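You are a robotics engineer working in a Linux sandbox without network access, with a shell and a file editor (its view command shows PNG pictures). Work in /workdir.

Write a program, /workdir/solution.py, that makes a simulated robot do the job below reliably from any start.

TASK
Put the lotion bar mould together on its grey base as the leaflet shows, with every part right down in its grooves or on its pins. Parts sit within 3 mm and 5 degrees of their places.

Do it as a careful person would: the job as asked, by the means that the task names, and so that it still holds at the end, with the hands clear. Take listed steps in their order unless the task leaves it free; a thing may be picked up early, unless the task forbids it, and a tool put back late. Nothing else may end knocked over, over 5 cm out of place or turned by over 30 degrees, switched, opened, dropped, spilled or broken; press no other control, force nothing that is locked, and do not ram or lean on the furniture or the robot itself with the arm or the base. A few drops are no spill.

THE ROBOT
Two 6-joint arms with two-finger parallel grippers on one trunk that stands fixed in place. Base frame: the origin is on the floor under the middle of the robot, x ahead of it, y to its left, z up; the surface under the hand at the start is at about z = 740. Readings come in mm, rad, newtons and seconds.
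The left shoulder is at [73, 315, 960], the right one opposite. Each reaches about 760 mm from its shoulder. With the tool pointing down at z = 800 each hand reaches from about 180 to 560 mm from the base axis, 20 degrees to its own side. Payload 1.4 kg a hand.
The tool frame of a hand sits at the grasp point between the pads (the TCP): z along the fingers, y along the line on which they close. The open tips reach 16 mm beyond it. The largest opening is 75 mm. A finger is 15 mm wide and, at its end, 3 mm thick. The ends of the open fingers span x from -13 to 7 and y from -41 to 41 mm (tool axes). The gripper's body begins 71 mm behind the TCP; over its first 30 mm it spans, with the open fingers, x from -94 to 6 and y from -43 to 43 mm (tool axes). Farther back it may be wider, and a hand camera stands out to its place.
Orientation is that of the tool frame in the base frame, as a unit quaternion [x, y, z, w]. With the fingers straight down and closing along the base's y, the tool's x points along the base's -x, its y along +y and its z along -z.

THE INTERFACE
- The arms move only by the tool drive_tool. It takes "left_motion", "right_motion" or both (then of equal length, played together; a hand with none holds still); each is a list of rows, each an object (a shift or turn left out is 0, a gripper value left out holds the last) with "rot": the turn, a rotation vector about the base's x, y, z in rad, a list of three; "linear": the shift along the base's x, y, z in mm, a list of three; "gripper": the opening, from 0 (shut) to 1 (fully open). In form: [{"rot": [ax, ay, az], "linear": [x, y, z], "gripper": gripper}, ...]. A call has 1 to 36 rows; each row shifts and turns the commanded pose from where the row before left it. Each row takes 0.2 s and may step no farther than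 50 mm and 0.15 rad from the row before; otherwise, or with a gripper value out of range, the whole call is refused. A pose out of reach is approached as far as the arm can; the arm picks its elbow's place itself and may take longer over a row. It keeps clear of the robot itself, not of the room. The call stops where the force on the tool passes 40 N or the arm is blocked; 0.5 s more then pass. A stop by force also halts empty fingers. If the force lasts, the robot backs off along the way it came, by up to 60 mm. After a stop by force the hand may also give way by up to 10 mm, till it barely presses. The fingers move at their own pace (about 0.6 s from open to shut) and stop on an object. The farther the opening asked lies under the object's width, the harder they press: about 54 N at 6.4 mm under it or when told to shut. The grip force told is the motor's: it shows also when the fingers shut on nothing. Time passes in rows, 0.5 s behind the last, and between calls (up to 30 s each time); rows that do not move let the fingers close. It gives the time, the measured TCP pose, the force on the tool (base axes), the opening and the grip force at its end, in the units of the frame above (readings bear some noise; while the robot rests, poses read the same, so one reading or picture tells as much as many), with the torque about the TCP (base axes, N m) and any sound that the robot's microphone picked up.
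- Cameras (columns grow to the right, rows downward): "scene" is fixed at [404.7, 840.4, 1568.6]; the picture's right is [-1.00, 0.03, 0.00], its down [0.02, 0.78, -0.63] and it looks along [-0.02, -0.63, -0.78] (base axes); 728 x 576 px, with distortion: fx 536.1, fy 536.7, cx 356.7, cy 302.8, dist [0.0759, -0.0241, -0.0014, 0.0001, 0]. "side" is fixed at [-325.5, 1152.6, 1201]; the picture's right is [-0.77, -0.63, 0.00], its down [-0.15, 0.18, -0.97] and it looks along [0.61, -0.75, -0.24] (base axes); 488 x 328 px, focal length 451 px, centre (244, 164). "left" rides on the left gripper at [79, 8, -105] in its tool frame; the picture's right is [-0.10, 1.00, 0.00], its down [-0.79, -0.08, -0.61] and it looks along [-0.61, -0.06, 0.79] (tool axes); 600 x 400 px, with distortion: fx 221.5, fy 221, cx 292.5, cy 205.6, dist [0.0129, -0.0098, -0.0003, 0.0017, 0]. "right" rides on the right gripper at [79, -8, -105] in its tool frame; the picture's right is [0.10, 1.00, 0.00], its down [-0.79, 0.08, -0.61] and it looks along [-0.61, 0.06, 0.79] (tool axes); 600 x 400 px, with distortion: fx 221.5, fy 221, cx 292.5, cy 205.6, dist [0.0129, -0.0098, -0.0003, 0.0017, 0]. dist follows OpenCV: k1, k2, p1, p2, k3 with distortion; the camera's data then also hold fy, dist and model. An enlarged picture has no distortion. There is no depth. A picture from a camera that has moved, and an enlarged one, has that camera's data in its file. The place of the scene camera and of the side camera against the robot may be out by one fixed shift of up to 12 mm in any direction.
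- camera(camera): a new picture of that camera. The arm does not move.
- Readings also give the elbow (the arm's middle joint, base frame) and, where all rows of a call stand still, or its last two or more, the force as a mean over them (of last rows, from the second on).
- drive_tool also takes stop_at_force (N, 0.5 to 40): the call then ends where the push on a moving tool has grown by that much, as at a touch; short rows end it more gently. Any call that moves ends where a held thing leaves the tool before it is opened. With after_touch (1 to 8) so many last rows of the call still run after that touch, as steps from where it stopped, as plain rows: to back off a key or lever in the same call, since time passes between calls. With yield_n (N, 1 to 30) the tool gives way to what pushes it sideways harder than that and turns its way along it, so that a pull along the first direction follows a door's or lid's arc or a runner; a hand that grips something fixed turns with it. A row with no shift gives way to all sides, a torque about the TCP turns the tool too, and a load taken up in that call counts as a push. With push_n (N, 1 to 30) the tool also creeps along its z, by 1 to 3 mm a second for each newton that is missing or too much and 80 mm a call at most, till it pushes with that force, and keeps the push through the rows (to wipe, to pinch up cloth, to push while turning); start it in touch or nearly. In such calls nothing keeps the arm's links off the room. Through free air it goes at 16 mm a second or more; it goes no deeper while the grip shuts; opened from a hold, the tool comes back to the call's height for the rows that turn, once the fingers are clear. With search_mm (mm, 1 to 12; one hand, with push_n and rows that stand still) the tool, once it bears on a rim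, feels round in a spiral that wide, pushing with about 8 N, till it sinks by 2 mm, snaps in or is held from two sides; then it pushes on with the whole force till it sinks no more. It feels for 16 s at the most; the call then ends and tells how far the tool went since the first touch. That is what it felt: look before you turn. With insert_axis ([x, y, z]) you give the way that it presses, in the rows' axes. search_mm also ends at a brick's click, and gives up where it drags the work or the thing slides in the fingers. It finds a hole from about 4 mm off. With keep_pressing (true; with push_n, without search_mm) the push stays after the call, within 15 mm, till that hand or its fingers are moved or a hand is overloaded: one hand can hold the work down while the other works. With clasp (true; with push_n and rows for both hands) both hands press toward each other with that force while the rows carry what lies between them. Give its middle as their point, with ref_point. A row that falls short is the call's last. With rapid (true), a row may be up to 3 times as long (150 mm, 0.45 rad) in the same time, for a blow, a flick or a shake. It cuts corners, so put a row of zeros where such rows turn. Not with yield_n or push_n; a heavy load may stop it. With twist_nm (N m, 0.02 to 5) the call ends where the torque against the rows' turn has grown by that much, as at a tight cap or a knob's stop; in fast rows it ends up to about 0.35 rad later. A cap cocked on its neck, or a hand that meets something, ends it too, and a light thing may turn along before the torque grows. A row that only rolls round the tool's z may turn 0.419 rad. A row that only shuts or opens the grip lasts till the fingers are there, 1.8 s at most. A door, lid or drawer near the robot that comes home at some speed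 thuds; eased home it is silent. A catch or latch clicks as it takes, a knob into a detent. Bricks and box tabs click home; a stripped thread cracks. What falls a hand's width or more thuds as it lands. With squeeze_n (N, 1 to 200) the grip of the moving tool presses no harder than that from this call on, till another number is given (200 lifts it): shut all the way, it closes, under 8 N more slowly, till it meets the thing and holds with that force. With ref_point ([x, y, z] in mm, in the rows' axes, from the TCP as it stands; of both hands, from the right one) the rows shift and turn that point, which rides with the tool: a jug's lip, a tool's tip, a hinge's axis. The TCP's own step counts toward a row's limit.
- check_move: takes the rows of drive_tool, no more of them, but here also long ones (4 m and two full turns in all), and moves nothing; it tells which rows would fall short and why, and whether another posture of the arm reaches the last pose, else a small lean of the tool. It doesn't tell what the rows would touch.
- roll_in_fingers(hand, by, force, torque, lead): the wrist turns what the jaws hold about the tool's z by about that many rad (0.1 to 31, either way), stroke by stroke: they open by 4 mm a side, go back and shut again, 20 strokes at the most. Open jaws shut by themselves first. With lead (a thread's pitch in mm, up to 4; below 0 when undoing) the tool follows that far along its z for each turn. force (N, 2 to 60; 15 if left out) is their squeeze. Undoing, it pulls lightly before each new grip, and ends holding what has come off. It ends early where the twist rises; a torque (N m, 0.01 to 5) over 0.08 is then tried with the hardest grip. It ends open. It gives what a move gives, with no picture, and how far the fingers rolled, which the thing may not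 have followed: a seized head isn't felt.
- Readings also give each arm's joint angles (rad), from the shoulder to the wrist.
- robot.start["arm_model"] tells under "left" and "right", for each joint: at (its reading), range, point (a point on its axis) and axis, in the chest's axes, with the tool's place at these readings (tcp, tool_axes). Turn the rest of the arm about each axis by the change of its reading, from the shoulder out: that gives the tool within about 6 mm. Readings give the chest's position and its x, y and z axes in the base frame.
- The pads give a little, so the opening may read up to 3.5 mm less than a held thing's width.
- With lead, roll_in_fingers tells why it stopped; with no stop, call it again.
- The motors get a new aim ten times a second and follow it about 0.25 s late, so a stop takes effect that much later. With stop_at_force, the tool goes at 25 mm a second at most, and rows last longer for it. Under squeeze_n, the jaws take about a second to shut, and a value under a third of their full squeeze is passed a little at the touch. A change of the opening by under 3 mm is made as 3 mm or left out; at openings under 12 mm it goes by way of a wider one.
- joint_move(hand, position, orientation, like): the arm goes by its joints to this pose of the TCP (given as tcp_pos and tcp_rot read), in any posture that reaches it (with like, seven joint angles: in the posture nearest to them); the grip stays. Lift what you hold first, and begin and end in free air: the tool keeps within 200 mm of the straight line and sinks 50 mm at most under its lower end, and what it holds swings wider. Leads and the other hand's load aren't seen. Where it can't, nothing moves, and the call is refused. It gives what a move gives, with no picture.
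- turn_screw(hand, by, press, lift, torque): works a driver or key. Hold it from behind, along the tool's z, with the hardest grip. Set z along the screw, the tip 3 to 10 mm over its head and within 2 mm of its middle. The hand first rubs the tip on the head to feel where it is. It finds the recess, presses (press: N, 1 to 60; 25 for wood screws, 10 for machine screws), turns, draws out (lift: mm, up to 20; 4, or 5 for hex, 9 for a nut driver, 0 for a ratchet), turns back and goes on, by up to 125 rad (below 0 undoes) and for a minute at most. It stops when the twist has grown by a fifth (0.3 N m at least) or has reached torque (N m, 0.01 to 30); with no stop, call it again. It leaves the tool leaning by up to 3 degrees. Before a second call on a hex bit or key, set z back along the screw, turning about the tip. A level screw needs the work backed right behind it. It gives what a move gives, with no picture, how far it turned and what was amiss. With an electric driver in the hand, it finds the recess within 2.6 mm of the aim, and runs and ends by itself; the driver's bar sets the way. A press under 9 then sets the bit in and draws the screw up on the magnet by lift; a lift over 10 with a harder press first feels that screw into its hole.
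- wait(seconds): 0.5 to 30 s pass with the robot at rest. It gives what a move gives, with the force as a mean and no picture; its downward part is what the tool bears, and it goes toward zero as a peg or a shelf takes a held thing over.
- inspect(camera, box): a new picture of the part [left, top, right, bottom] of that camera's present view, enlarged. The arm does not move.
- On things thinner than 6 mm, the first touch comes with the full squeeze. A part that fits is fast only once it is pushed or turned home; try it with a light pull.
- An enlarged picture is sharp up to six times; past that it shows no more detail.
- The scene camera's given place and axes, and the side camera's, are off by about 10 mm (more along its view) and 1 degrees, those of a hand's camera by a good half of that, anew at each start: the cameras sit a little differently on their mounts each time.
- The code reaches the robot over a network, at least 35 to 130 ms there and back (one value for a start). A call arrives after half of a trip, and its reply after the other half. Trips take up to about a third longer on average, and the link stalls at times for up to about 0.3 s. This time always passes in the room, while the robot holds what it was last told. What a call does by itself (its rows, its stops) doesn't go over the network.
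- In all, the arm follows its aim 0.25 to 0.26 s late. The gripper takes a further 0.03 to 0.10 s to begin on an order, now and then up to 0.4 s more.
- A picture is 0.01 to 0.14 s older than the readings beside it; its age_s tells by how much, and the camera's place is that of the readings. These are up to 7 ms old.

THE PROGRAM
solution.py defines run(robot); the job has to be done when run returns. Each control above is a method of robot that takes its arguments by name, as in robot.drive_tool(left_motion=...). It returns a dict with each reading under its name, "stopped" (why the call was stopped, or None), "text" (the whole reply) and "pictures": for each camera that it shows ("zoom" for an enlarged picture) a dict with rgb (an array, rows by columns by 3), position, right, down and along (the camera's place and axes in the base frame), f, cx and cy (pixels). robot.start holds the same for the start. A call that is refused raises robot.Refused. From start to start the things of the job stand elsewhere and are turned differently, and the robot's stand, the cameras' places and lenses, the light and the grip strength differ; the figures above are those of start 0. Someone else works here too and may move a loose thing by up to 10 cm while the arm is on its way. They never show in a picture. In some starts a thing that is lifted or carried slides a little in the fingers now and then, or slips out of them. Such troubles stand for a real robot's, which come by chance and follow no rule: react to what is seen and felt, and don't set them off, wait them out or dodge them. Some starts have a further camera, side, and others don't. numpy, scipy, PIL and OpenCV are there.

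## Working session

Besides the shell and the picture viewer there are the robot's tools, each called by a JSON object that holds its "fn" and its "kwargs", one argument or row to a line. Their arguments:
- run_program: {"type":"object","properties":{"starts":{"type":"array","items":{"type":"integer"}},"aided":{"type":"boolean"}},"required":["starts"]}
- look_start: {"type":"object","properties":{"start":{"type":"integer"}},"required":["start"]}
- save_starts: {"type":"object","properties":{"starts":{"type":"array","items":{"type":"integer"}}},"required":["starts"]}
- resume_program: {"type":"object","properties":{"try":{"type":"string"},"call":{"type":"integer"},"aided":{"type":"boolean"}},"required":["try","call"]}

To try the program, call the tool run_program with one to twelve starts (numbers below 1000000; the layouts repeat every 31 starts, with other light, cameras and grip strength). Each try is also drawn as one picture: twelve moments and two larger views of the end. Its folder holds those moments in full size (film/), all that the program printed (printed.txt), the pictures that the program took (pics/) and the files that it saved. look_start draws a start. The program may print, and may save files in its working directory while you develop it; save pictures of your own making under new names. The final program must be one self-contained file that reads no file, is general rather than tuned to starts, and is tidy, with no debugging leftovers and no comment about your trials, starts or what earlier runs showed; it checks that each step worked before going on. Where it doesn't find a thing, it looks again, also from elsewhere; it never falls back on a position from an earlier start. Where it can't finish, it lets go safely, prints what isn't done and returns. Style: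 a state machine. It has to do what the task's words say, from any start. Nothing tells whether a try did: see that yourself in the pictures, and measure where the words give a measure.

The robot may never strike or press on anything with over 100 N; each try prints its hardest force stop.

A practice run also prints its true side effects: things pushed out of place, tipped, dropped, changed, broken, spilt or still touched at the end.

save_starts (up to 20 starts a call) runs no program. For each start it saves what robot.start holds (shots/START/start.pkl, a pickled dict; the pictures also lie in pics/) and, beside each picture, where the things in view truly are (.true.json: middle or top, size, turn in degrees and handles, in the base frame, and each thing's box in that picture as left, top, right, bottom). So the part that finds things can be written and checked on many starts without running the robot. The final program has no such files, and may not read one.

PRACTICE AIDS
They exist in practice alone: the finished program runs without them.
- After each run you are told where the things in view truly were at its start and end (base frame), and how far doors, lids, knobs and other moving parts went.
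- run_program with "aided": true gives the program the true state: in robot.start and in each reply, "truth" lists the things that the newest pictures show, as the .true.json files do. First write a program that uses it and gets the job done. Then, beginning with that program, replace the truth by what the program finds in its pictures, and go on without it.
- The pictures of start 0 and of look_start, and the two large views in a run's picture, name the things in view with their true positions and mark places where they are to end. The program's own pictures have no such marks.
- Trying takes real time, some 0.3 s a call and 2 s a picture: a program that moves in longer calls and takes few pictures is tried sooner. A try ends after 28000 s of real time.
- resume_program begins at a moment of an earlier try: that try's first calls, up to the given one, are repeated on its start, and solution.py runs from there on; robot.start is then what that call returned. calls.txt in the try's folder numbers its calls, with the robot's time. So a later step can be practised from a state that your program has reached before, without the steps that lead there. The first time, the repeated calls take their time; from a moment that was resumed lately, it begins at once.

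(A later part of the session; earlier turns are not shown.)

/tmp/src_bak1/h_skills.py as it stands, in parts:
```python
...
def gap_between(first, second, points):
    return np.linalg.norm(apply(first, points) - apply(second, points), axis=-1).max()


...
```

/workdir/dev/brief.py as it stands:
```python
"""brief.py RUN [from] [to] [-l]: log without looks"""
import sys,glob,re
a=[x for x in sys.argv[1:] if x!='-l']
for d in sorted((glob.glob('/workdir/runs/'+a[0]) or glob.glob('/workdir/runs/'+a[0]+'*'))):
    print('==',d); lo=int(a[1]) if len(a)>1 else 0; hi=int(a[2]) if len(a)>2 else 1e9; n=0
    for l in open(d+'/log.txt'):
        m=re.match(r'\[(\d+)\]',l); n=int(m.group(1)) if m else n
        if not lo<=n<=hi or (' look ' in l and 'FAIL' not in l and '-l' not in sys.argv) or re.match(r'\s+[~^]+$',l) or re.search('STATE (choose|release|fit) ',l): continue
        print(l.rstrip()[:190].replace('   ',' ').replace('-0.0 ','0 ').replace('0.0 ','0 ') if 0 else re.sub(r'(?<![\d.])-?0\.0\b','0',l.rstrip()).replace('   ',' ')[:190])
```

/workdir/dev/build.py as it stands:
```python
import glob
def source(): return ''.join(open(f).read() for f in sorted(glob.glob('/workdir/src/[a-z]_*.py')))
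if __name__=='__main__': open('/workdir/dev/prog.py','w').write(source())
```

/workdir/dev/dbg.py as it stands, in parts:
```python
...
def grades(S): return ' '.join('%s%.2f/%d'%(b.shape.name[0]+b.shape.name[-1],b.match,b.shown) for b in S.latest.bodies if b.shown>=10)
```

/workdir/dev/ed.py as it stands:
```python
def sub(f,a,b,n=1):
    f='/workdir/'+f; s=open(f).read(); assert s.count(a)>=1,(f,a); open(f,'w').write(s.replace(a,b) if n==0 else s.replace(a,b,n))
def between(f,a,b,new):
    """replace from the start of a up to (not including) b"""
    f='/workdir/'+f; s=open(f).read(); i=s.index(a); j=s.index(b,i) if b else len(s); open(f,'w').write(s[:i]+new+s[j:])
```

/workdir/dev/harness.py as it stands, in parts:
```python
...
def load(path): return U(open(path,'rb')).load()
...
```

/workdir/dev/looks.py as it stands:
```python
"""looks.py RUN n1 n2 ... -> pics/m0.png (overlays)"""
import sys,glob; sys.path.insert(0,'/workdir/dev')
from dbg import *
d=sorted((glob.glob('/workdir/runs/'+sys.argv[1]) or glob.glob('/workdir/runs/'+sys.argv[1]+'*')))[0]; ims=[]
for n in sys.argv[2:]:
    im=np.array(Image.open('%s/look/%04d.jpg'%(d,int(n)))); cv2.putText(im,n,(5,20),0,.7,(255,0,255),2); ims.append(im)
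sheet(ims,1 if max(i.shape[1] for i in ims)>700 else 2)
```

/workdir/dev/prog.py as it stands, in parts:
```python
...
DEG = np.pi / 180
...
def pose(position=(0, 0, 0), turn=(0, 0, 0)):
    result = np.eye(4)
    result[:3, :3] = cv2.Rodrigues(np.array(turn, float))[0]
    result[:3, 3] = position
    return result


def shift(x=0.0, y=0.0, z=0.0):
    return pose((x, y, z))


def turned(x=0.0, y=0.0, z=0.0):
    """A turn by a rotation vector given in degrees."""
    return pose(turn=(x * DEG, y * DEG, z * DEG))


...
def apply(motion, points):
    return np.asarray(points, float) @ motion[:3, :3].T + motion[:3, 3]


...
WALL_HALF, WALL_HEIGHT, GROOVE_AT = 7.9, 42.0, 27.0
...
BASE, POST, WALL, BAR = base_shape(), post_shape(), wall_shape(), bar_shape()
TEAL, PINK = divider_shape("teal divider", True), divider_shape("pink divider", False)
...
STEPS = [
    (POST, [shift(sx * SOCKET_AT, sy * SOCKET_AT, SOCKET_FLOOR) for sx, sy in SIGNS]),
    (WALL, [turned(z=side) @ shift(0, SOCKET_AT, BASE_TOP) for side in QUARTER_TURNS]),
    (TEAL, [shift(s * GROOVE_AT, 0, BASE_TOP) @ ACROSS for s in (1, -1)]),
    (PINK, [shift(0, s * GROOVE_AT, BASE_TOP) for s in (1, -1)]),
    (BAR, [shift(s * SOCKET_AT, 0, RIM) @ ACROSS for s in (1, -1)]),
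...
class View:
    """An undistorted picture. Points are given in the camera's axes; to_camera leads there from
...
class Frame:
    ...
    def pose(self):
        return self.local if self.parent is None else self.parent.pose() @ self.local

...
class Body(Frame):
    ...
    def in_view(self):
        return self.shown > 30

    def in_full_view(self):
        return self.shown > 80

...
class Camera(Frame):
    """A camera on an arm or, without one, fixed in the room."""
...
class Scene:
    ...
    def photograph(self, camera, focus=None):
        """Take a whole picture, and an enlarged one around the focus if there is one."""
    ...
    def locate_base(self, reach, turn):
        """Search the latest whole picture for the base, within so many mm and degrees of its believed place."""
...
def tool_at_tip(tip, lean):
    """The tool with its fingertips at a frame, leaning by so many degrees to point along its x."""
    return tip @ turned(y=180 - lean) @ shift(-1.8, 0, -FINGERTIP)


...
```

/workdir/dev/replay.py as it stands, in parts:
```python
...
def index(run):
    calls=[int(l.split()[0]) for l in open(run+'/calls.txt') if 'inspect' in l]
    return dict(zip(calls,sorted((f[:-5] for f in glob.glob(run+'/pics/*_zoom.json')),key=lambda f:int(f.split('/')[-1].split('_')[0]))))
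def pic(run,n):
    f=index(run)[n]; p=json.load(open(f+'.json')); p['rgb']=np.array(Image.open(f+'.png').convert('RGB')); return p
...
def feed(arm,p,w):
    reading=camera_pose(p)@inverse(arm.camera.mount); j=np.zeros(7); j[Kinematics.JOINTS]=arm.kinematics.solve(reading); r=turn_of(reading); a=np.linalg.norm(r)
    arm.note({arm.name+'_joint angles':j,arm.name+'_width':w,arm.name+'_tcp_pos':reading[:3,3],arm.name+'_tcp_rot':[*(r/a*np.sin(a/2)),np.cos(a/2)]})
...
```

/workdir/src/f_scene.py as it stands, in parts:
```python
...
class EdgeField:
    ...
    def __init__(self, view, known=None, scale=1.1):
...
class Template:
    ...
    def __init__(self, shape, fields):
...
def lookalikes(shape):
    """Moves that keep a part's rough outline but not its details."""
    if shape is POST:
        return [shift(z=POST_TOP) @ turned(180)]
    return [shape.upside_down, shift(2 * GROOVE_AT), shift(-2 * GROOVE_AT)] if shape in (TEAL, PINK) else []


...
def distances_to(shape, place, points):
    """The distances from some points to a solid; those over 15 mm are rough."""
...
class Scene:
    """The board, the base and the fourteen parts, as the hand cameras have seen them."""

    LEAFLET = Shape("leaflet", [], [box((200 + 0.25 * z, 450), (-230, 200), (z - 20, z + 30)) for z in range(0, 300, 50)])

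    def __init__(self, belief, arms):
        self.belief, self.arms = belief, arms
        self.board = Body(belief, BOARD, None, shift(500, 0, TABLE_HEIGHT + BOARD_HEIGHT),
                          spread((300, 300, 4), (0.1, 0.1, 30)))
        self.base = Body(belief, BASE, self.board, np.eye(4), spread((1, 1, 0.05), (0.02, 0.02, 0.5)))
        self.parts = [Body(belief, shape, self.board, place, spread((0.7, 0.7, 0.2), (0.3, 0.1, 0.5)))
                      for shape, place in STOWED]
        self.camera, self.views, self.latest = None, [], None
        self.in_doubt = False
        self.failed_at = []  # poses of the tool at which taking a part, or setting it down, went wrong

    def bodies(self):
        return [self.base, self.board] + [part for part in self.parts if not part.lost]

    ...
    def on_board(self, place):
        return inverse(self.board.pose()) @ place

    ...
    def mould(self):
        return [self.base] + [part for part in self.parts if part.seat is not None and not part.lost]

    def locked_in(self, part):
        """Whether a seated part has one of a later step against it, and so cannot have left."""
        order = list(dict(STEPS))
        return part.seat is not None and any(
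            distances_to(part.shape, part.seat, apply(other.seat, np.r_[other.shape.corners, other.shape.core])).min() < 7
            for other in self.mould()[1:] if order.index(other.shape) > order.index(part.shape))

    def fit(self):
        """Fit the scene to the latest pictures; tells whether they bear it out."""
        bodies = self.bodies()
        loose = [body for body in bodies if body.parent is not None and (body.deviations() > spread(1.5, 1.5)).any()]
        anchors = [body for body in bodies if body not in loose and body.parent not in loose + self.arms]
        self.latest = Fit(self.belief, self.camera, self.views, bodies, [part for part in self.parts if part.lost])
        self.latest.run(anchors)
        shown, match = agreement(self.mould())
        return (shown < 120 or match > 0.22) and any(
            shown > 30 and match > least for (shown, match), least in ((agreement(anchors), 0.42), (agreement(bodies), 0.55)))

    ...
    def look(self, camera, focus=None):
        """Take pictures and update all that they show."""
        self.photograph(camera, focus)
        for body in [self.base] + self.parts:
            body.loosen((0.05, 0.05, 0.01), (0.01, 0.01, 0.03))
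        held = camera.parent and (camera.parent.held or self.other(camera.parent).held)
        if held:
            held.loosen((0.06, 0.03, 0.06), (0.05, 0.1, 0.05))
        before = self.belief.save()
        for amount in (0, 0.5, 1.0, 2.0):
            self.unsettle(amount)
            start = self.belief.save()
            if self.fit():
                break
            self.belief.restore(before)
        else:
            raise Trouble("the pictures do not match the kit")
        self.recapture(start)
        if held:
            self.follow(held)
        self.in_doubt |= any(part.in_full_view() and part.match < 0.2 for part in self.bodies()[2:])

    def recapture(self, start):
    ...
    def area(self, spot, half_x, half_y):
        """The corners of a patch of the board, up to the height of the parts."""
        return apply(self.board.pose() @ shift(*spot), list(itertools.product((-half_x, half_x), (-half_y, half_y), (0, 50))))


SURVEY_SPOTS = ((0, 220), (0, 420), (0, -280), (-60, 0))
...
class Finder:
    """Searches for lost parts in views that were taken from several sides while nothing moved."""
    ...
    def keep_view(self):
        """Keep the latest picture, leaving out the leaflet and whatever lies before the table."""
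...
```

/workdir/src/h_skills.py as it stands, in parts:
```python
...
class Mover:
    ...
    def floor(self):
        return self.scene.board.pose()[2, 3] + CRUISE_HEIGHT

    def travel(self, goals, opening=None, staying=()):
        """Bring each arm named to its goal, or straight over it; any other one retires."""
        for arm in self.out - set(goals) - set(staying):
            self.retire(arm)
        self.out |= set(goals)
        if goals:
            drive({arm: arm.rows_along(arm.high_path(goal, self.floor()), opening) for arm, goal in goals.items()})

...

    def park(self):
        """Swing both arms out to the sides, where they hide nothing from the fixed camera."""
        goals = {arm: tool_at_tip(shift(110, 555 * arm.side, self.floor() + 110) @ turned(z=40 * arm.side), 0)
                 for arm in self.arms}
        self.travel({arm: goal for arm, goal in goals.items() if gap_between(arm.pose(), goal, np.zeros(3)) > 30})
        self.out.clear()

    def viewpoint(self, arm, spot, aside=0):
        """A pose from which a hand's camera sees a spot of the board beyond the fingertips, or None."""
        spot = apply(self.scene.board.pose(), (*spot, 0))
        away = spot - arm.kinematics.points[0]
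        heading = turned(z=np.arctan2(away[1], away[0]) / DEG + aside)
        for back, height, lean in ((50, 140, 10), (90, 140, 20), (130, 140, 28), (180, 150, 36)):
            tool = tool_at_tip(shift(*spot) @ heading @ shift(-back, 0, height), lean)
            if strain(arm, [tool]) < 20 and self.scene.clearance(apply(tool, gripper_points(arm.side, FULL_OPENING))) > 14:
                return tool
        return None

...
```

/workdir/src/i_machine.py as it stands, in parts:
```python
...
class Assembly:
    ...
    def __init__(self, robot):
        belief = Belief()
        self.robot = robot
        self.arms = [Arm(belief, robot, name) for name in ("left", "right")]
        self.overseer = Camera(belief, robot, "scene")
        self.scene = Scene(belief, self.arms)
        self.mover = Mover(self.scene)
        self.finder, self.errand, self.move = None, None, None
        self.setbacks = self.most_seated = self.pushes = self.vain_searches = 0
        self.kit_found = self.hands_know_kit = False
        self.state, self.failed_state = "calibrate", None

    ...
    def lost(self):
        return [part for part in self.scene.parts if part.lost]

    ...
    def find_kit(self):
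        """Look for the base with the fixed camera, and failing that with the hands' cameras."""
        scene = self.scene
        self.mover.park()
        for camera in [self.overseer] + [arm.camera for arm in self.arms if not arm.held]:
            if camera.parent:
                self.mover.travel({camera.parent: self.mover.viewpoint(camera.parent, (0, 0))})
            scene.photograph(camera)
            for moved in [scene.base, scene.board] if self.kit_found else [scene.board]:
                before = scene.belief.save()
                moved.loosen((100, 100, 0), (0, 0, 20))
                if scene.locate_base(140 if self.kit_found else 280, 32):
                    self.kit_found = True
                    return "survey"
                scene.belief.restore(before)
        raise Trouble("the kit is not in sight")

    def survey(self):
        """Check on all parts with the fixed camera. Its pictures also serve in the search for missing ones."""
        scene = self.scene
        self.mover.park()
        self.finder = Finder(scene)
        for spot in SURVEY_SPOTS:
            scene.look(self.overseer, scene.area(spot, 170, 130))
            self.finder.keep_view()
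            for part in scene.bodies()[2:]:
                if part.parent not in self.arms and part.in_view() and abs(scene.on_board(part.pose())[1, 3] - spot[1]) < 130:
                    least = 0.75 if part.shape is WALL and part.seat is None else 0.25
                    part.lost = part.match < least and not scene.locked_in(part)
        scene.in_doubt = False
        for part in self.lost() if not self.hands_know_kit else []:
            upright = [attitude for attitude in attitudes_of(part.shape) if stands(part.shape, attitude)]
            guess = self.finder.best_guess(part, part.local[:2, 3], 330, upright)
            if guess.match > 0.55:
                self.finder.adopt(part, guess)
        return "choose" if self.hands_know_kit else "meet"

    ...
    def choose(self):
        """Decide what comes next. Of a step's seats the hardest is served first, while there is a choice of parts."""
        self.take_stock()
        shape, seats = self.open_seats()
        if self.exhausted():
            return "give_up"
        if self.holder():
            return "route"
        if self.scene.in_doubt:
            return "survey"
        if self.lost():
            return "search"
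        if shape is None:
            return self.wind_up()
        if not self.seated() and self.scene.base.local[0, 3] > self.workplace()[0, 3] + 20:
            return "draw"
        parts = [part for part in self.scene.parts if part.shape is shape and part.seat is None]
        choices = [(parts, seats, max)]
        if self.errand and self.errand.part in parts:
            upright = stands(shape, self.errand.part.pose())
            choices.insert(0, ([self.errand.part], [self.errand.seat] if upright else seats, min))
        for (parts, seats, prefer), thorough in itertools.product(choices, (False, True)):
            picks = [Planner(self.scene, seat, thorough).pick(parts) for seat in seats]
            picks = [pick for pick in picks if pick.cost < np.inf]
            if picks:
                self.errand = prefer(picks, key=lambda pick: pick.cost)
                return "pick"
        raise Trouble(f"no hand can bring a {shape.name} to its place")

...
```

View /workdir/pics/m0.png

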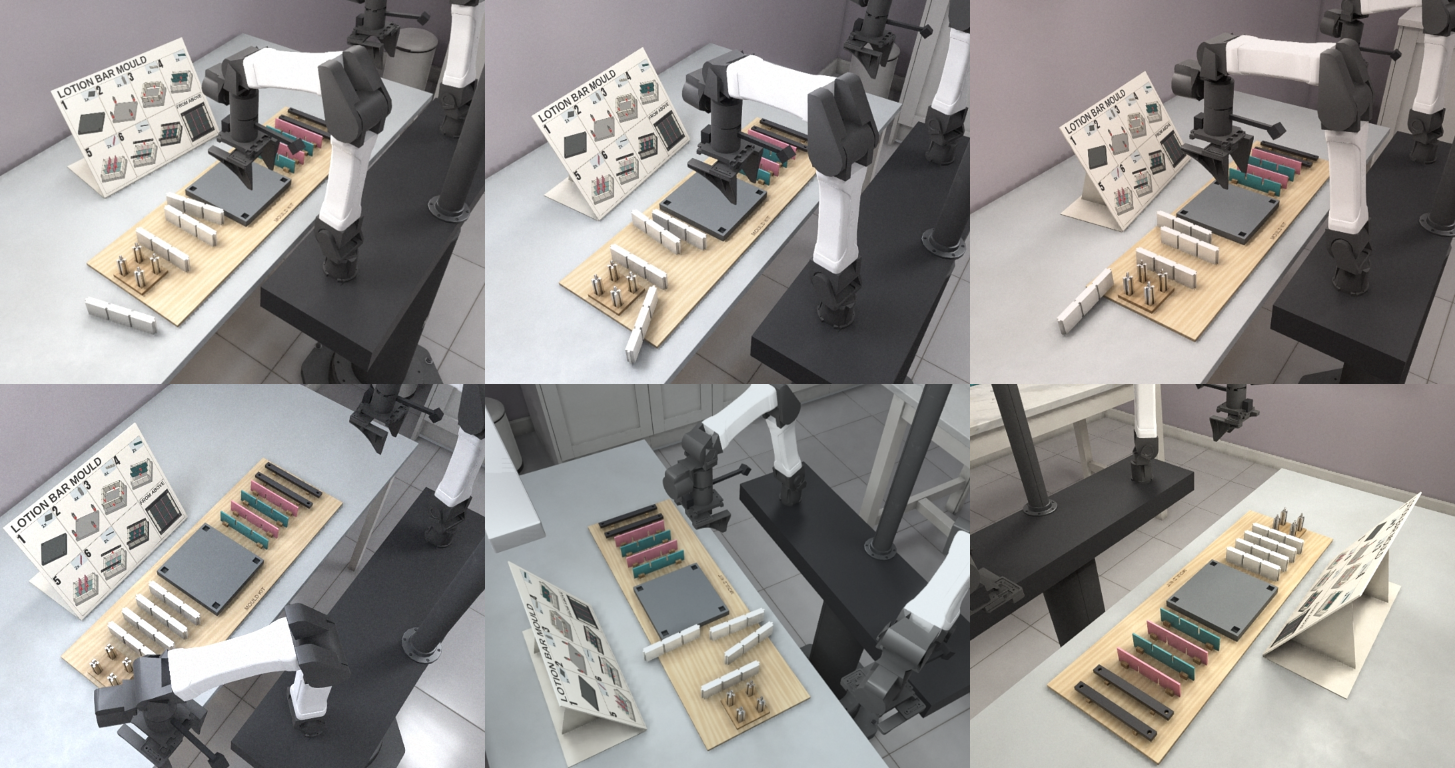

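```bash
cd /workdir; cat > /tmp/e3.py <<'EOF'
import sys; sys.path.insert(0,'/workdir/dev')
from ed import *
between('src/h_skills.py','''    def park(self):''','''    def viewpoint(''','''    def parking_place(self, arm):
        """Out at the side, and on past the fixed camera, where the arm hides the least from it."""
        foot = arm.kinematics.points[0]
        x, y, _ = self.scene.overseer.pose()[:3, 3] - foot
        bearing = np.clip(np.arctan2(arm.side * y, x) / DEG + 20, 80, 130)
        tip = shift(*foot[:2], self.floor() + 120) @ turned(z=arm.side * bearing) @ shift(275)
        return tool_at_tip(tip @ turned(z=-40 * arm.side), 0)

    def park(self):
        goals = {arm: self.parking_place(arm) for arm in self.arms}
        self.travel({arm: goal for arm, goal in goals.items() if gap_between(arm.pose(), goal, np.zeros(3)) > 30})
        self.out.clear()

''')
sub('src/f_scene.py','''    """The board, the base and the fourteen parts, as the hand cameras have seen them."""''','''    """The board, the base and the fourteen parts, as the cameras have seen them."""''')
sub('src/f_scene.py','''    def __init__(self, belief, arms):
        self.belief, self.arms = belief, arms
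''','''    def __init__(self, belief, arms, overseer):
        self.belief, self.arms, self.overseer = belief, arms, overseer
''')
sub('src/f_scene.py','''        self.in_doubt = False
''','''        self.doubted = set()  # parts that some picture has failed to show where they were believed to be
''')
sub('src/f_scene.py','''        self.in_doubt |= any(part.in_full_view() and part.match < 0.2 for part in self.bodies()[2:])
''','''        self.doubted |= {part for part in self.bodies()[2:] if part.in_full_view() and part.match < 0.2}
''')
sub('src/i_machine.py','''        self.overseer = Camera(belief, robot, "scene")
        self.scene = Scene(belief, self.arms)
''','''        self.scene = Scene(belief, self.arms, Camera(belief, robot, "scene"))
''')
sub('src/i_machine.py','[self.overseer] +','[scene.overseer] +')
between('src/i_machine.py','''        self.finder = Finder(scene)
''','''        for part in self.lost() if not self.hands_know_kit''','''        self.finder, missed = Finder(scene), dict.fromkeys(scene.doubted, True)
        for spot in SURVEY_SPOTS:
            scene.look(scene.overseer, scene.area(spot, 170, 130))
            self.finder.keep_view()
            for part in scene.bodies()[2:]:
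                if part.in_view() and abs(scene.on_board(part.pose())[1, 3] - spot[1]) < 130:
                    missed[part] = part.match < (0.75 if part.shape is WALL and part.seat is None else 0.25)
                    part.lost = missed[part] and scene.can_stray(part)
        for part in missed:
            part.lost |= missed[part] and scene.can_stray(part)
        scene.doubted.clear()
''')
sub('src/i_machine.py','if self.scene.in_doubt:','if self.scene.doubted:')
between('src/f_scene.py','''    def locked_in(self, part):''','''    def fit(self):''','''    def can_stray(self, part):
        """A part cannot leave unnoticed while it is held, or while one of a later step is seated against it."""
        order = list(dict(STEPS))
        return part.parent not in self.arms and (part.seat is None or not any(
            distances_to(part.shape, part.seat, apply(other.seat, np.r_[other.shape.corners, other.shape.core])).min() < 7
            for other in self.mould()[1:] if order.index(other.shape) > order.index(part.shape)))

''')
EOF
python3 /tmp/e3.py; python3 dev/build.py; grep -n "locked_in\|in_doubt\|overseer" src/*.py dev/*.py | grep -v "^dev/prog" | cut -c1-150; sed -n '/def survey/,/def meet/p' src/i_machine.py
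```

```text
src/f_scene.py:154:    def __init__(self, belief, arms, overseer):
src/f_scene.py:155:        self.belief, self.arms, self.overseer = belief, arms, overseer
src/h_skills.py:51:        x, y, _ = self.scene.overseer.pose()[:3, 3] - foot
src/i_machine.py:92:        for camera in [scene.overseer] + [arm.camera for arm in self.arms if not arm.held]:
src/i_machine.py:111:            scene.look(scene.overseer, scene.area(spot, 170, 130))
dev/hook_drops.py:18:    S.look(A.overseer,apply(S.board.pose()@shift(*spot),list(itertools.product((-170,170),(-130,130),(0,50))))); dump('%02d_scene
    def survey(self):
        """Check on all parts with the fixed camera. Its pictures also serve in the search for missing ones."""
        scene = self.scene
        self.mover.park()
        self.finder, missed = Finder(scene), dict.fromkeys(scene.doubted, True)
        for spot in SURVEY_SPOTS:
            scene.look(scene.overseer, scene.area(spot, 170, 130))
            self.finder.keep_view()
            for part in scene.bodies()[2:]:
                if part.in_view() and abs(scene.on_board(part.pose())[1, 3] - spot[1]) < 130:
                    missed[part] = part.match < (0.75 if part.shape is WALL and part.seat is None else 0.25)
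                    part.lost = missed[part] and scene.can_stray(part)
        for part in missed:
            part.lost |= missed[part] and scene.can_stray(part)
        scene.doubted.clear()
        for part in self.lost() if not self.hands_know_kit else []:
            upright = [attitude for attitude in attitudes_of(part.shape) if stands(part.shape, attitude)]
            guess = self.finder.best_guess(part, part.local[:2, 3], 330, upright)
            if guess.match > 0.55:
                self.finder.adopt(part, guess)
        return "choose" if self.hands_know_kit else "meet"

    def meet(self):
```

```bash
cd /workdir; cat > /tmp/e4.py <<'EOF'
import sys; sys.path.insert(0,'/workdir/dev')
from ed import *
between('src/i_machine.py','''        self.finder, missed = Finder(scene)''','''        scene.doubted.clear()''','''        self.finder, unchecked = Finder(scene), set(scene.doubted)
        for spot in SURVEY_SPOTS:
            scene.look(scene.overseer, scene.area(spot, 170, 130))
            self.finder.keep_view()
            for part in scene.bodies()[2:]:
                if part.in_view() and abs(scene.on_board(part.pose())[1, 3] - spot[1]) < 130:
                    least = 0.75 if part.shape is WALL and part.seat is None else 0.25
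                    part.lost = part.match < least and scene.can_stray(part)
                    unchecked.discard(part)
        for part in unchecked:
            part.lost |= scene.can_stray(part)
''')
sub('src/f_scene.py','''    return [shape.upside_down, shift(2 * GROOVE_AT), shift(-2 * GROOVE_AT)] if shape in (TEAL, PINK) else []
''','''    return [shape.upside_down] * (shape in (TEAL, PINK)) + [shift(2 * GROOVE_AT), shift(-2 * GROOVE_AT)] * (shape is not BAR)
''')
EOF
python3 /tmp/e4.py; python3 dev/build.py; echo '{"hook":"/workdir/dev/hook_slip.py","slip":{"wall":0.75},"roll":0.5,"early":9,"stop":"choose","stop_at":8}' > dev/cfg.json; rm -rf runs/01[0-9]_* runs/02[0-2]_*
```

```text
(no output)
```

{"fn": "run_program", "kwargs": {
  "starts": [45,44,1035,1053,1054,1027,1036,1034]
}}

```text
start 45: the program ran to its end; ended at 580 s after 502 calls; force stops 0; side effects: none; picture: runs/037_start45/film.png
truly, at the start (base frame, mm): corner post middle [424.0, 522.0, 782.0], turned -90.0 degrees; corner post middle [424.0, 474.0, 782.0], turned -90.0 degrees; corner post middle [480.0, 522.0, 782.0], turned -90.0 degrees; corner post middle [480.0, 474.0, 782.0], turned -90.0 degrees; mould wall middle [452.0, 424.0, 770.0], turned 0.0 degrees; mould wall middle [559.0, 522.0, 770.0], turned -117.0 degrees; mould wall middle [452.0, 326.0, 770.0], turned 0.0 degrees; mould wall middle [452.0, 277.0, 770.0], turned 0.0 degrees; teal divider middle [452.0, -17.0, 770.0], turned 0.0 degrees; teal divider middle [452.0, -113.0, 770.0], turned 0.0 degrees; pink divider middle [452.0, -65.0, 770.0], turned 0.0 degrees; pink divider middle [452.0, -161.0, 770.0], turned 0.0 degrees; lock bar middle [452.0, -211.0, 762.0], turned 0.0 degrees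; lock bar middle [452.0, -261.0, 762.0], turned 0.0 degrees; mould base middle [452.0, 130.0, 759.0], turned -90.0 degrees; mould kit board middle [437.0, 130.0, 750.0], turned -90.0 degrees
truly, at the end (base frame, mm): corner post middle [306.0, 43.0, 790.0], turned -91.0 degrees; corner post middle [481.0, 39.0, 790.0], turned -91.0 degrees; corner post middle [484.0, 213.0, 790.0], turned -92.0 degrees; corner post middle [310.0, 216.0, 790.0], turned -91.0 degrees; mould wall middle [397.0, 215.0, 790.0], turned -1.0 degrees; mould wall middle [393.0, 41.0, 790.0], turned 179.0 degrees; mould wall middle [308.0, 130.0, 790.0], turned -91.0 degrees; mould wall middle [482.0, 126.0, 790.0], turned -91.0 degrees; teal divider middle [452.0, -17.0, 770.0], turned 0.0 degrees; teal divider middle [452.0, -113.0, 770.0], turned 0.0 degrees; pink divider middle [452.0, -65.0, 770.0], turned 0.0 degrees; pink divider middle [452.0, -161.0, 770.0], turned 0.0 degrees; lock bar middle [452.0, -211.0, 762.0], turned 0.0 degrees; lock bar middle [452.0, -261.0, 762.0], turned 0.0 degrees; mould base middle [395.0, 128.0, 759.0], turned -91.0 degrees; mould kit board middle [437.0, 130.0, 750.0], turned -90.0 degrees
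Trouble in state fit: slipped
Trouble in state fit: slipped
Trouble in state fit: slipped
calls 502 state choose seated 8 real 832 {'inspect': 154, 'drive_tool': 455}

start 44: the program ran to its end; ended at 731 s after 605 calls; force stops 0; side effects: none; picture: runs/037_start44/film.png
truly, at the start (base frame, mm): corner post middle [474.0, 222.0, 782.0], turned -90.0 degrees; corner post middle [474.0, 174.0, 782.0], turned -90.0 degrees; corner post middle [530.0, 222.0, 782.0], turned -90.0 degrees; corner post middle [530.0, 174.0, 782.0], turned -90.0 degrees; mould wall middle [502.0, 124.0, 770.0], turned 0.0 degrees; mould wall middle [406.0, 51.0, 770.0], turned 11.0 degrees; mould wall middle [585.0, -45.0, 770.0], turned -179.0 degrees; mould wall middle [404.0, -16.0, 770.0], turned -3.0 degrees; teal divider middle [502.0, -317.0, 770.0], turned 0.0 degrees; teal divider middle [502.0, -413.0, 770.0], turned 0.0 degrees; pink divider middle [502.0, -365.0, 770.0], turned 0.0 degrees; pink divider middle [502.0, -461.0, 770.0], turned 0.0 degrees; lock bar middle [502.0, -511.0, 762.0], turned 0.0 degrees; lock bar middle [502.0, -561.0, 762.0], turned 0.0 degrees; mould base middle [502.0, -170.0, 759.0], turned -90.0 degrees; mould kit board middle [487.0, -170.0, 750.0], turned -90.0 degrees
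truly, at the end (base frame, mm): corner post middle [486.0, -245.0, 790.0], turned -87.0 degrees; corner post middle [312.0, -259.0, 790.0], turned -85.0 degrees; corner post middle [298.0, -86.0, 790.0], turned -85.0 degrees; corner post middle [471.0, -71.0, 790.0], turned -175.0 degrees; mould wall middle [479.0, -157.0, 790.0], turned 95.0 degrees; mould wall middle [305.0, -172.0, 790.0], turned 94.0 degrees; mould wall middle [399.0, -252.0, 790.0], turned -175.0 degrees; mould wall middle [384.0, -78.0, 790.0], turned 5.0 degrees; teal divider middle [502.0, -317.0, 770.0], turned 0.0 degrees; teal divider middle [502.0, -413.0, 770.0], turned 0.0 degrees; pink divider middle [502.0, -365.0, 770.0], turned 0.0 degrees; pink divider middle [502.0, -461.0, 770.0], turned 0.0 degrees; lock bar middle [502.0, -511.0, 762.0], turned 0.0 degrees; lock bar middle [502.0, -561.0, 762.0], turned 0.0 degrees; mould kit board middle [487.0, -170.0, 750.0], turned -90.0 degrees; mould base middle [392.0, -165.0, 759.0], turned -85.0 degrees
Trouble in state fit: slipped
Trouble in state fit: slipped
Trouble in state fit: slipped
Trouble in state fit: slipped
calls 605 state choose seated 8 real 923 {'inspect': 183, 'drive_tool': 534}

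start 1035: the program ran to its end; ended at 635 s after 563 calls; force stops 0; side effects: none; picture: runs/037_start1035/film.png
truly, at the start (base frame, mm): corner post middle [424.0, 522.0, 782.0], turned -90.0 degrees; corner post middle [424.0, 474.0, 782.0], turned -90.0 degrees; corner post middle [480.0, 522.0, 782.0], turned -90.0 degrees; corner post middle [480.0, 474.0, 782.0], turned -90.0 degrees; mould wall middle [452.0, 424.0, 770.0], turned 0.0 degrees; mould wall middle [398.0, 608.0, 761.0], turned 17.0 degrees; mould wall middle [452.0, 326.0, 770.0], turned 0.0 degrees; mould wall middle [483.0, 273.0, 770.0], turned 12.0 degrees; teal divider middle [452.0, -17.0, 770.0], turned 0.0 degrees; teal divider middle [452.0, -113.0, 770.0], turned 0.0 degrees; pink divider middle [452.0, -65.0, 770.0], turned 0.0 degrees; pink divider middle [452.0, -161.0, 770.0], turned 0.0 degrees; lock bar middle [452.0, -211.0, 762.0], turned 0.0 degrees; lock bar middle [452.0, -261.0, 762.0], turned 0.0 degrees; mould base middle [452.0, 130.0, 759.0], turned -90.0 degrees; mould kit board middle [437.0, 130.0, 750.0], turned -90.0 degrees
truly, at the end (base frame, mm): corner post middle [308.0, 45.0, 790.0], turned -93.0 degrees; corner post middle [482.0, 37.0, 790.0], turned -93.0 degrees; corner post middle [490.0, 211.0, 790.0], turned -93.0 degrees; corner post middle [316.0, 219.0, 790.0], turned -93.0 degrees; mould wall middle [395.0, 42.0, 790.0], turned -3.0 degrees; mould wall middle [403.0, 215.0, 790.0], turned -3.0 degrees; mould wall middle [312.0, 132.0, 790.0], turned 87.0 degrees; mould wall middle [487.0, 124.0, 790.0], turned -93.0 degrees; teal divider middle [452.0, -17.0, 770.0], turned 0.0 degrees; teal divider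 middle [452.0, -113.0, 770.0], turned 0.0 degrees; pink divider middle [452.0, -65.0, 770.0], turned 0.0 degrees; pink divider middle [452.0, -161.0, 770.0], turned 0.0 degrees; lock bar middle [452.0, -211.0, 762.0], turned 0.0 degrees; lock bar middle [452.0, -261.0, 762.0], turned 0.0 degrees; mould base middle [399.0, 128.0, 759.0], turned -93.0 degrees; mould kit board middle [437.0, 130.0, 750.0], turned -90.0 degrees
Trouble in state fit: slipped
Trouble in state fit: slipped
Trouble in state fit: slipped
Trouble in state fit: slipped
calls 563 state choose seated 8 real 915 {'inspect': 164, 'drive_tool': 472}

start 1053: the program ran to its end; ended at 626 s after 531 calls; force stops 0; side effects: none; picture: runs/037_start1053/film.png
truly, at the start (base frame, mm): corner post middle [474.0, 472.0, 782.0], turned -90.0 degrees; corner post middle [474.0, 424.0, 782.0], turned -90.0 degrees; corner post middle [530.0, 472.0, 782.0], turned -90.0 degrees; corner post middle [530.0, 424.0, 782.0], turned -90.0 degrees; mould wall middle [502.0, 374.0, 770.0], turned 0.0 degrees; mould wall middle [392.0, 484.0, 770.0], turned 114.0 degrees; mould wall middle [543.0, 266.0, 770.0], turned 173.0 degrees; mould wall middle [502.0, 227.0, 770.0], turned 0.0 degrees; teal divider middle [502.0, -67.0, 770.0], turned 0.0 degrees; teal divider middle [502.0, -163.0, 770.0], turned 0.0 degrees; pink divider middle [502.0, -115.0, 770.0], turned 0.0 degrees; pink divider middle [502.0, -211.0, 770.0], turned 0.0 degrees; lock bar middle [502.0, -261.0, 762.0], turned 0.0 degrees; lock bar middle [502.0, -311.0, 762.0], turned 0.0 degrees; mould base middle [502.0, 80.0, 759.0], turned -90.0 degrees; mould kit board middle [487.0, 80.0, 750.0], turned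 -90.0 degrees
truly, at the end (base frame, mm): corner post middle [305.0, -5.0, 790.0], turned -89.0 degrees; corner post middle [479.0, -5.0, 790.0], turned -90.0 degrees; corner post middle [479.0, 169.0, 790.0], turned -90.0 degrees; corner post middle [305.0, 169.0, 790.0], turned -90.0 degrees; mould wall middle [392.0, -5.0, 790.0], turned 0.0 degrees; mould wall middle [392.0, 169.0, 790.0], turned 0.0 degrees; mould wall middle [479.0, 81.0, 790.0], turned 90.0 degrees; mould wall middle [305.0, 81.0, 790.0], turned -90.0 degrees; teal divider middle [502.0, -67.0, 770.0], turned 0.0 degrees; teal divider middle [502.0, -163.0, 770.0], turned 0.0 degrees; pink divider middle [502.0, -115.0, 770.0], turned 0.0 degrees; pink divider middle [502.0, -211.0, 770.0], turned 0.0 degrees; lock bar middle [502.0, -261.0, 762.0], turned 0.0 degrees; lock bar middle [502.0, -311.0, 762.0], turned 0.0 degrees; mould base middle [392.0, 82.0, 759.0], turned -90.0 degrees; mould kit board middle [487.0, 80.0, 750.0], turned -90.0 degrees
Trouble in state fit: slipped
Trouble in state fit: slipped
Trouble in state fit: slipped
calls 531 state choose seated 8 real 857 {'inspect': 165, 'drive_tool': 476}

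start 1054: the program ran to its end; ended at 637 s after 554 calls; force stops 0; side effects: none; picture: runs/037_start1054/film.png
truly, at the start (base frame, mm): corner post middle [424.0, 472.0, 782.0], turned -90.0 degrees; corner post middle [424.0, 424.0, 782.0], turned -90.0 degrees; corner post middle [480.0, 472.0, 782.0], turned -90.0 degrees; corner post middle [480.0, 424.0, 782.0], turned -90.0 degrees; mould wall middle [452.0, 374.0, 770.0], turned 0.0 degrees; mould wall middle [535.0, 544.0, 767.0], turned -88.0 degrees; mould wall middle [452.0, 276.0, 770.0], turned 0.0 degrees; mould wall middle [499.0, 229.0, 770.0], turned -2.0 degrees; teal divider middle [452.0, -67.0, 770.0], turned 0.0 degrees; teal divider middle [452.0, -163.0, 770.0], turned 0.0 degrees; pink divider middle [452.0, -115.0, 770.0], turned 0.0 degrees; pink divider middle [452.0, -211.0, 770.0], turned 0.0 degrees; lock bar middle [452.0, -261.0, 762.0], turned 0.0 degrees; lock bar middle [452.0, -311.0, 762.0], turned 0.0 degrees; mould base middle [452.0, 80.0, 759.0], turned -90.0 degrees; mould kit board middle [437.0, 80.0, 750.0], turned -90.0 degrees
truly, at the end (base frame, mm): corner post middle [319.0, 168.0, 790.0], turned -92.0 degrees; corner post middle [488.0, -12.0, 790.0], turned -92.0 degrees; corner post middle [493.0, 163.0, 790.0], turned -92.0 degrees; corner post middle [313.0, -6.0, 790.0], turned -92.0 degrees; mould wall middle [406.0, 166.0, 790.0], turned -2.0 degrees; mould wall middle [401.0, -9.0, 790.0], turned 178.0 degrees; mould wall middle [316.0, 82.0, 790.0], turned 88.0 degrees; mould wall middle [490.0, 75.0, 790.0], turned -92.0 degrees; teal divider middle [452.0, -67.0, 770.0], turned 0.0 degrees; teal divider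 middle [452.0, -163.0, 770.0], turned 0.0 degrees; pink divider middle [452.0, -115.0, 770.0], turned 0.0 degrees; pink divider middle [452.0, -211.0, 770.0], turned 0.0 degrees; lock bar middle [452.0, -261.0, 762.0], turned 0.0 degrees; lock bar middle [452.0, -311.0, 762.0], turned 0.0 degrees; mould base middle [404.0, 78.0, 759.0], turned -92.0 degrees; mould kit board middle [437.0, 80.0, 750.0], turned -90.0 degrees
Trouble in state fit: slipped
Trouble in state fit: slipped
Trouble in state fit: slipped
Trouble in state fit: slipped
calls 554 state choose seated 8 real 914 {'inspect': 177, 'drive_tool': 487}

start 1027: the program ran to its end; ended at 791 s after 601 calls; force stops 0; side effects: none; picture: runs/037_start1027/film.png
truly, at the start (base frame, mm): corner post middle [474.0, 472.0, 782.0], turned -90.0 degrees; corner post middle [474.0, 424.0, 782.0], turned -90.0 degrees; corner post middle [530.0, 472.0, 782.0], turned -90.0 degrees; corner post middle [530.0, 424.0, 782.0], turned -90.0 degrees; mould wall middle [502.0, 374.0, 770.0], turned 0.0 degrees; mould wall middle [502.0, 325.0, 770.0], turned 0.0 degrees; mould wall middle [502.0, 276.0, 770.0], turned 0.0 degrees; mould wall middle [502.0, 227.0, 770.0], turned 0.0 degrees; teal divider middle [502.0, -67.0, 770.0], turned 0.0 degrees; teal divider middle [502.0, -163.0, 770.0], turned 0.0 degrees; pink divider middle [502.0, -115.0, 770.0], turned 0.0 degrees; pink divider middle [502.0, -211.0, 770.0], turned 0.0 degrees; lock bar middle [502.0, -261.0, 762.0], turned 0.0 degrees; lock bar middle [502.0, -311.0, 762.0], turned 0.0 degrees
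truly, at the end (base frame, mm): corner post middle [302.0, -6.0, 790.0], turned -92.0 degrees; corner post middle [477.0, -14.0, 790.0], turned -93.0 degrees; corner post middle [484.0, 161.0, 790.0], turned -93.0 degrees; corner post middle [310.0, 168.0, 790.0], turned -92.0 degrees; mould wall middle [480.0, 74.0, 790.0], turned -92.0 degrees; mould wall middle [397.0, 164.0, 790.0], turned 178.0 degrees; mould wall middle [390.0, -9.0, 790.0], turned -2.0 degrees; mould wall middle [305.0, 81.0, 790.0], turned -92.0 degrees; teal divider middle [502.0, -67.0, 770.0], turned 0.0 degrees; teal divider middle [502.0, -163.0, 770.0], turned 0.0 degrees; pink divider middle [502.0, -115.0, 770.0], turned 0.0 degrees; pink divider middle [502.0, -211.0, 770.0], turned 0.0 degrees; lock bar middle [502.0, -261.0, 762.0], turned 0.0 degrees; lock bar middle [502.0, -311.0, 762.0], turned 0.0 degrees; mould base middle [393.0, 77.0, 759.0], turned -92.0 degrees; mould kit board middle [487.0, 80.0, 750.0], turned -90.0 degrees
Trouble in state fit: slipped
Trouble in state fit: slipped
Trouble in state fit: slipped
Trouble in state fit: slipped
calls 601 state choose seated 8 real 1123 {'inspect': 169, 'drive_tool': 611}

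start 1036: the program ran to its end; ended at 692 s after 622 calls; force stops 0; side effects: none; picture: runs/037_start1036/film.png
truly, at the start (base frame, mm): corner post middle [474.0, 222.0, 782.0], turned -90.0 degrees; corner post middle [474.0, 174.0, 782.0], turned -90.0 degrees; corner post middle [530.0, 222.0, 782.0], turned -90.0 degrees; corner post middle [530.0, 174.0, 782.0], turned -90.0 degrees; mould wall middle [502.0, 124.0, 770.0], turned 0.0 degrees; mould wall middle [406.0, 51.0, 770.0], turned 11.0 degrees; mould wall middle [585.0, -45.0, 770.0], turned -179.0 degrees; mould wall middle [404.0, -16.0, 770.0], turned -3.0 degrees; teal divider middle [502.0, -317.0, 770.0], turned 0.0 degrees; teal divider middle [502.0, -413.0, 770.0], turned 0.0 degrees; pink divider middle [502.0, -365.0, 770.0], turned 0.0 degrees; pink divider middle [502.0, -461.0, 770.0], turned 0.0 degrees; lock bar middle [502.0, -511.0, 762.0], turned 0.0 degrees; lock bar middle [502.0, -561.0, 762.0], turned 0.0 degrees; mould base middle [502.0, -170.0, 759.0], turned -90.0 degrees; mould kit board middle [487.0, -170.0, 750.0], turned -90.0 degrees
truly, at the end (base frame, mm): corner post middle [477.0, -253.0, 790.0], turned -89.0 degrees; corner post middle [302.0, -257.0, 790.0], turned -89.0 degrees; corner post middle [298.0, -83.0, 790.0], turned -89.0 degrees; corner post middle [473.0, -79.0, 790.0], turned -88.0 degrees; mould wall middle [475.0, -166.0, 790.0], turned 91.0 degrees; mould wall middle [300.0, -170.0, 790.0], turned 91.0 degrees; mould wall middle [390.0, -255.0, 790.0], turned -179.0 degrees; mould wall middle [385.0, -81.0, 790.0], turned 1.0 degrees; teal divider middle [502.0, -317.0, 770.0], turned 0.0 degrees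; teal divider middle [502.0, -413.0, 770.0], turned 0.0 degrees; pink divider middle [502.0, -365.0, 770.0], turned 0.0 degrees; pink divider middle [502.0, -461.0, 770.0], turned 0.0 degrees; lock bar middle [502.0, -511.0, 762.0], turned 0.0 degrees; lock bar middle [502.0, -561.0, 762.0], turned 0.0 degrees; mould kit board middle [487.0, -170.0, 750.0], turned -90.0 degrees; mould base middle [387.0, -168.0, 759.0], turned -89.0 degrees
Trouble in state meet: the left hand's camera does not see the base
Trouble in state fit: slipped
Trouble in state fit: slipped
Trouble in state fit: slipped
Trouble in state fit: slipped
calls 622 state choose seated 8 real 885 {'inspect': 177, 'drive_tool': 523}

start 1034: the program ran to its end; ended at 561 s after 512 calls; force stops 0; side effects: none; picture: runs/037_start1034/film.png
truly, at the start (base frame, mm): corner post middle [474.0, 422.0, 782.0], turned -90.0 degrees; corner post middle [474.0, 374.0, 782.0], turned -90.0 degrees; corner post middle [530.0, 422.0, 782.0], turned -90.0 degrees; corner post middle [530.0, 374.0, 782.0], turned -90.0 degrees; mould wall middle [502.0, 324.0, 770.0], turned 0.0 degrees; mould wall middle [502.0, 275.0, 770.0], turned 0.0 degrees; mould wall middle [502.0, 226.0, 770.0], turned 0.0 degrees; mould wall middle [502.0, 177.0, 770.0], turned 0.0 degrees; teal divider middle [502.0, -117.0, 770.0], turned 0.0 degrees; teal divider middle [502.0, -213.0, 770.0], turned 0.0 degrees; pink divider middle [502.0, -165.0, 770.0], turned 0.0 degrees; pink divider middle [502.0, -261.0, 770.0], turned 0.0 degrees; lock bar middle [502.0, -311.0, 762.0], turned 0.0 degrees; lock bar middle [502.0, -361.0, 762.0], turned 0.0 degrees
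truly, at the end (base frame, mm): corner post middle [478.0, 117.0, 790.0], turned -89.0 degrees; corner post middle [481.0, -57.0, 790.0], turned -89.0 degrees; corner post middle [304.0, 115.0, 790.0], turned -89.0 degrees; corner post middle [307.0, -59.0, 790.0], turned -89.0 degrees; mould wall middle [391.0, 116.0, 790.0], turned 1.0 degrees; mould wall middle [394.0, -58.0, 790.0], turned 1.0 degrees; mould wall middle [480.0, 30.0, 790.0], turned -89.0 degrees; mould wall middle [305.0, 28.0, 790.0], turned 91.0 degrees; teal divider middle [502.0, -117.0, 770.0], turned 0.0 degrees; teal divider middle [502.0, -213.0, 770.0], turned 0.0 degrees; pink divider middle [502.0, -165.0, 770.0], turned 0.0 degrees; pink divider middle [502.0, -261.0, 770.0], turned 0.0 degrees; lock bar middle [502.0, -311.0, 762.0], turned 0.0 degrees; lock bar middle [502.0, -361.0, 762.0], turned 0.0 degrees; mould base middle [393.0, 29.0, 759.0], turned -89.0 degrees; mould kit board middle [487.0, 30.0, 750.0], turned -90.0 degrees
Trouble in state fit: slipped
Trouble in state fit: slipped
Trouble in state fit: slipped
Trouble in state fit: slipped
calls 512 state choose seated 8 real 721 {'inspect': 149, 'drive_tool': 428}
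```

```bash
cd /workdir; python3 dev/brief.py 037_start1036 0 40 | cut -c1-170; python3 dev/looks.py 037_start1036 14 4; grep -h "locate .* False" runs/03[0-9]_*/log.txt | cut -c1-60 | head
```

```text
== /workdir/runs/037_start1036
[0] STATE calibrate t=0 real=0
[2] STATE find_kit t=0 real=1
[4] locate scene True be0.83/84 bd0.78/128 wl0.14/46 wl0.05/46 wl0.07/47 wl0.75/50 tr0.97/20 pr0.77/15 tr0.97/14 pr0.77/16 lr1.00/22 lr1.00/22
[4] STATE survey t=5 real=5
[12] guess wall near [  0. 147.] score 11.4 match 0.98 par 0 (-98.5 152.9 -0.8 | 0.1 0.9 177.3) mid [-98. 153.  20.]
[12] guess wall near [ -0. 196.] score 10.8 match 0.95 par 0 (-96.6 219.9 -1.3 | -0.3 0 11.0) mid [-97. 220.  20.]
[12] guess wall near [ -0. 245.] score 9.9 match 0.89 par 0 (82.6 124.1 0.3 | -0.1 -1.6 -178.5) mid [ 83. 125.  21.]
[12] STATE meet t=5 real=38
[14] locate left False be0.79/454 bd0.81/387 wl0.07/199 wl0.03/210 wl0.02/218 wl0.77/53 tr0.96/150 pr0.83/139 tr0.96/138 pr0.83/106 lr0.97/66 lr1.00/22
[14] PRINT Trouble in state meet: the left hand's camera does not see the base
[14] STATE recover t=25 real=45
[14] STATE find_kit t=25 real=45
[16] locate scene True be0.93/65 bd0.86/135 wl0.91/38 wl0.93/37 wl0.80/39 wl0.75/50 tr0.97/17 pr0.77/15 tr0.97/14 pr0.78/16 lr1.00/22 lr1.00/22
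[16] STATE survey t=32 real=49
[24] STATE meet t=32 real=53
[26] locate left True be0.80/119 bd0.96/237 wl0.95/85 wl1.00/56 wl0.76/42 wl0.92/76 tr0.97/10 pr0.96/10
[27] locate right True be0.84/137 bd0.82/237 ct0.70/10 ct0.69/11 wl0.74/112 wl0.87/51 wl0.60/19 wl0.80/60 tr0.91/42 pr0.67/60 tr0.95/80 pr0.81/66 lr0.96/103 lr0.92/65
[27] STATE draw t=39 real=57
[4]   locate scene False 
[6]   locate left False 
[14]   locate left False be0.79/454 bd0.81/387 wl0.07/199 wl
```

View /workdir/pics/m0.png

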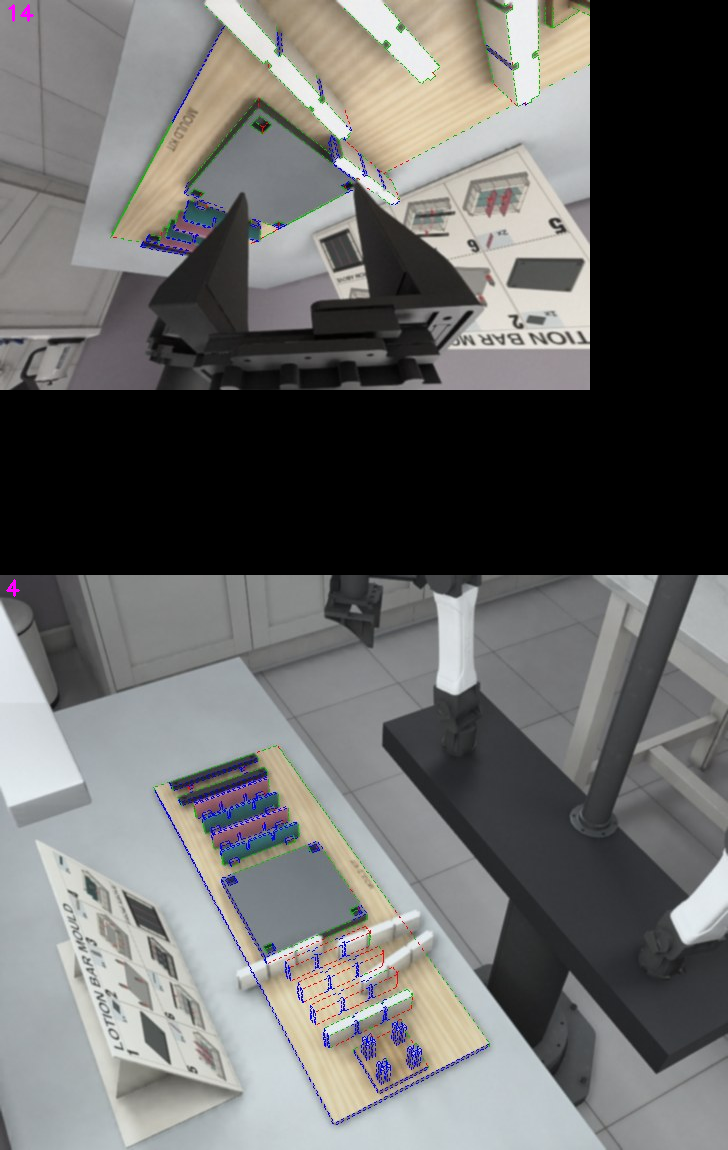

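```bash
cd /workdir; cat > /tmp/t7.py <<'EOF'
import sys; sys.path.insert(0,'/workdir/dev')
from replay import *
class R: Refused=KeyError
harness.RB=R
run='/workdir/runs/037_start1036'
A=harness.load(run+'/ck/0012_meet.pkl'); S=A.scene; arm=A.arms[0]; cam=arm.camera; p=pic(run,14)
feed(arm,p,75); cam.picture=lambda region=None: View(p)
S.photograph(cam); f=S.fit
def fit():
    r=f(); print(r,grades(S)); return r
S.fit=fit
print(S.locate_base(80,8))
EOF
cd dev; python3 /tmp/t7.py
```

```text
True be0.37/116 bd0.94/238 wl0.95/87 wl0.99/69 wl0.74/41 wl0.93/80 tr0.97/10 pr0.85/10
True be0.37/118 bd0.94/238 wl0.95/87 wl0.98/63 wl0.74/41 wl0.93/80 tr0.97/10 pr0.85/10
True be0.37/118 bd0.94/235 wl0.95/86 wl0.99/74 wl0.76/41 wl0.93/80 tr0.97/10 pr0.85/10
True be0.37/116 bd0.95/231 wl0.95/86 wl0.99/71 wl0.74/41 wl0.93/80 tr0.98/10 pr0.85/10
False
```

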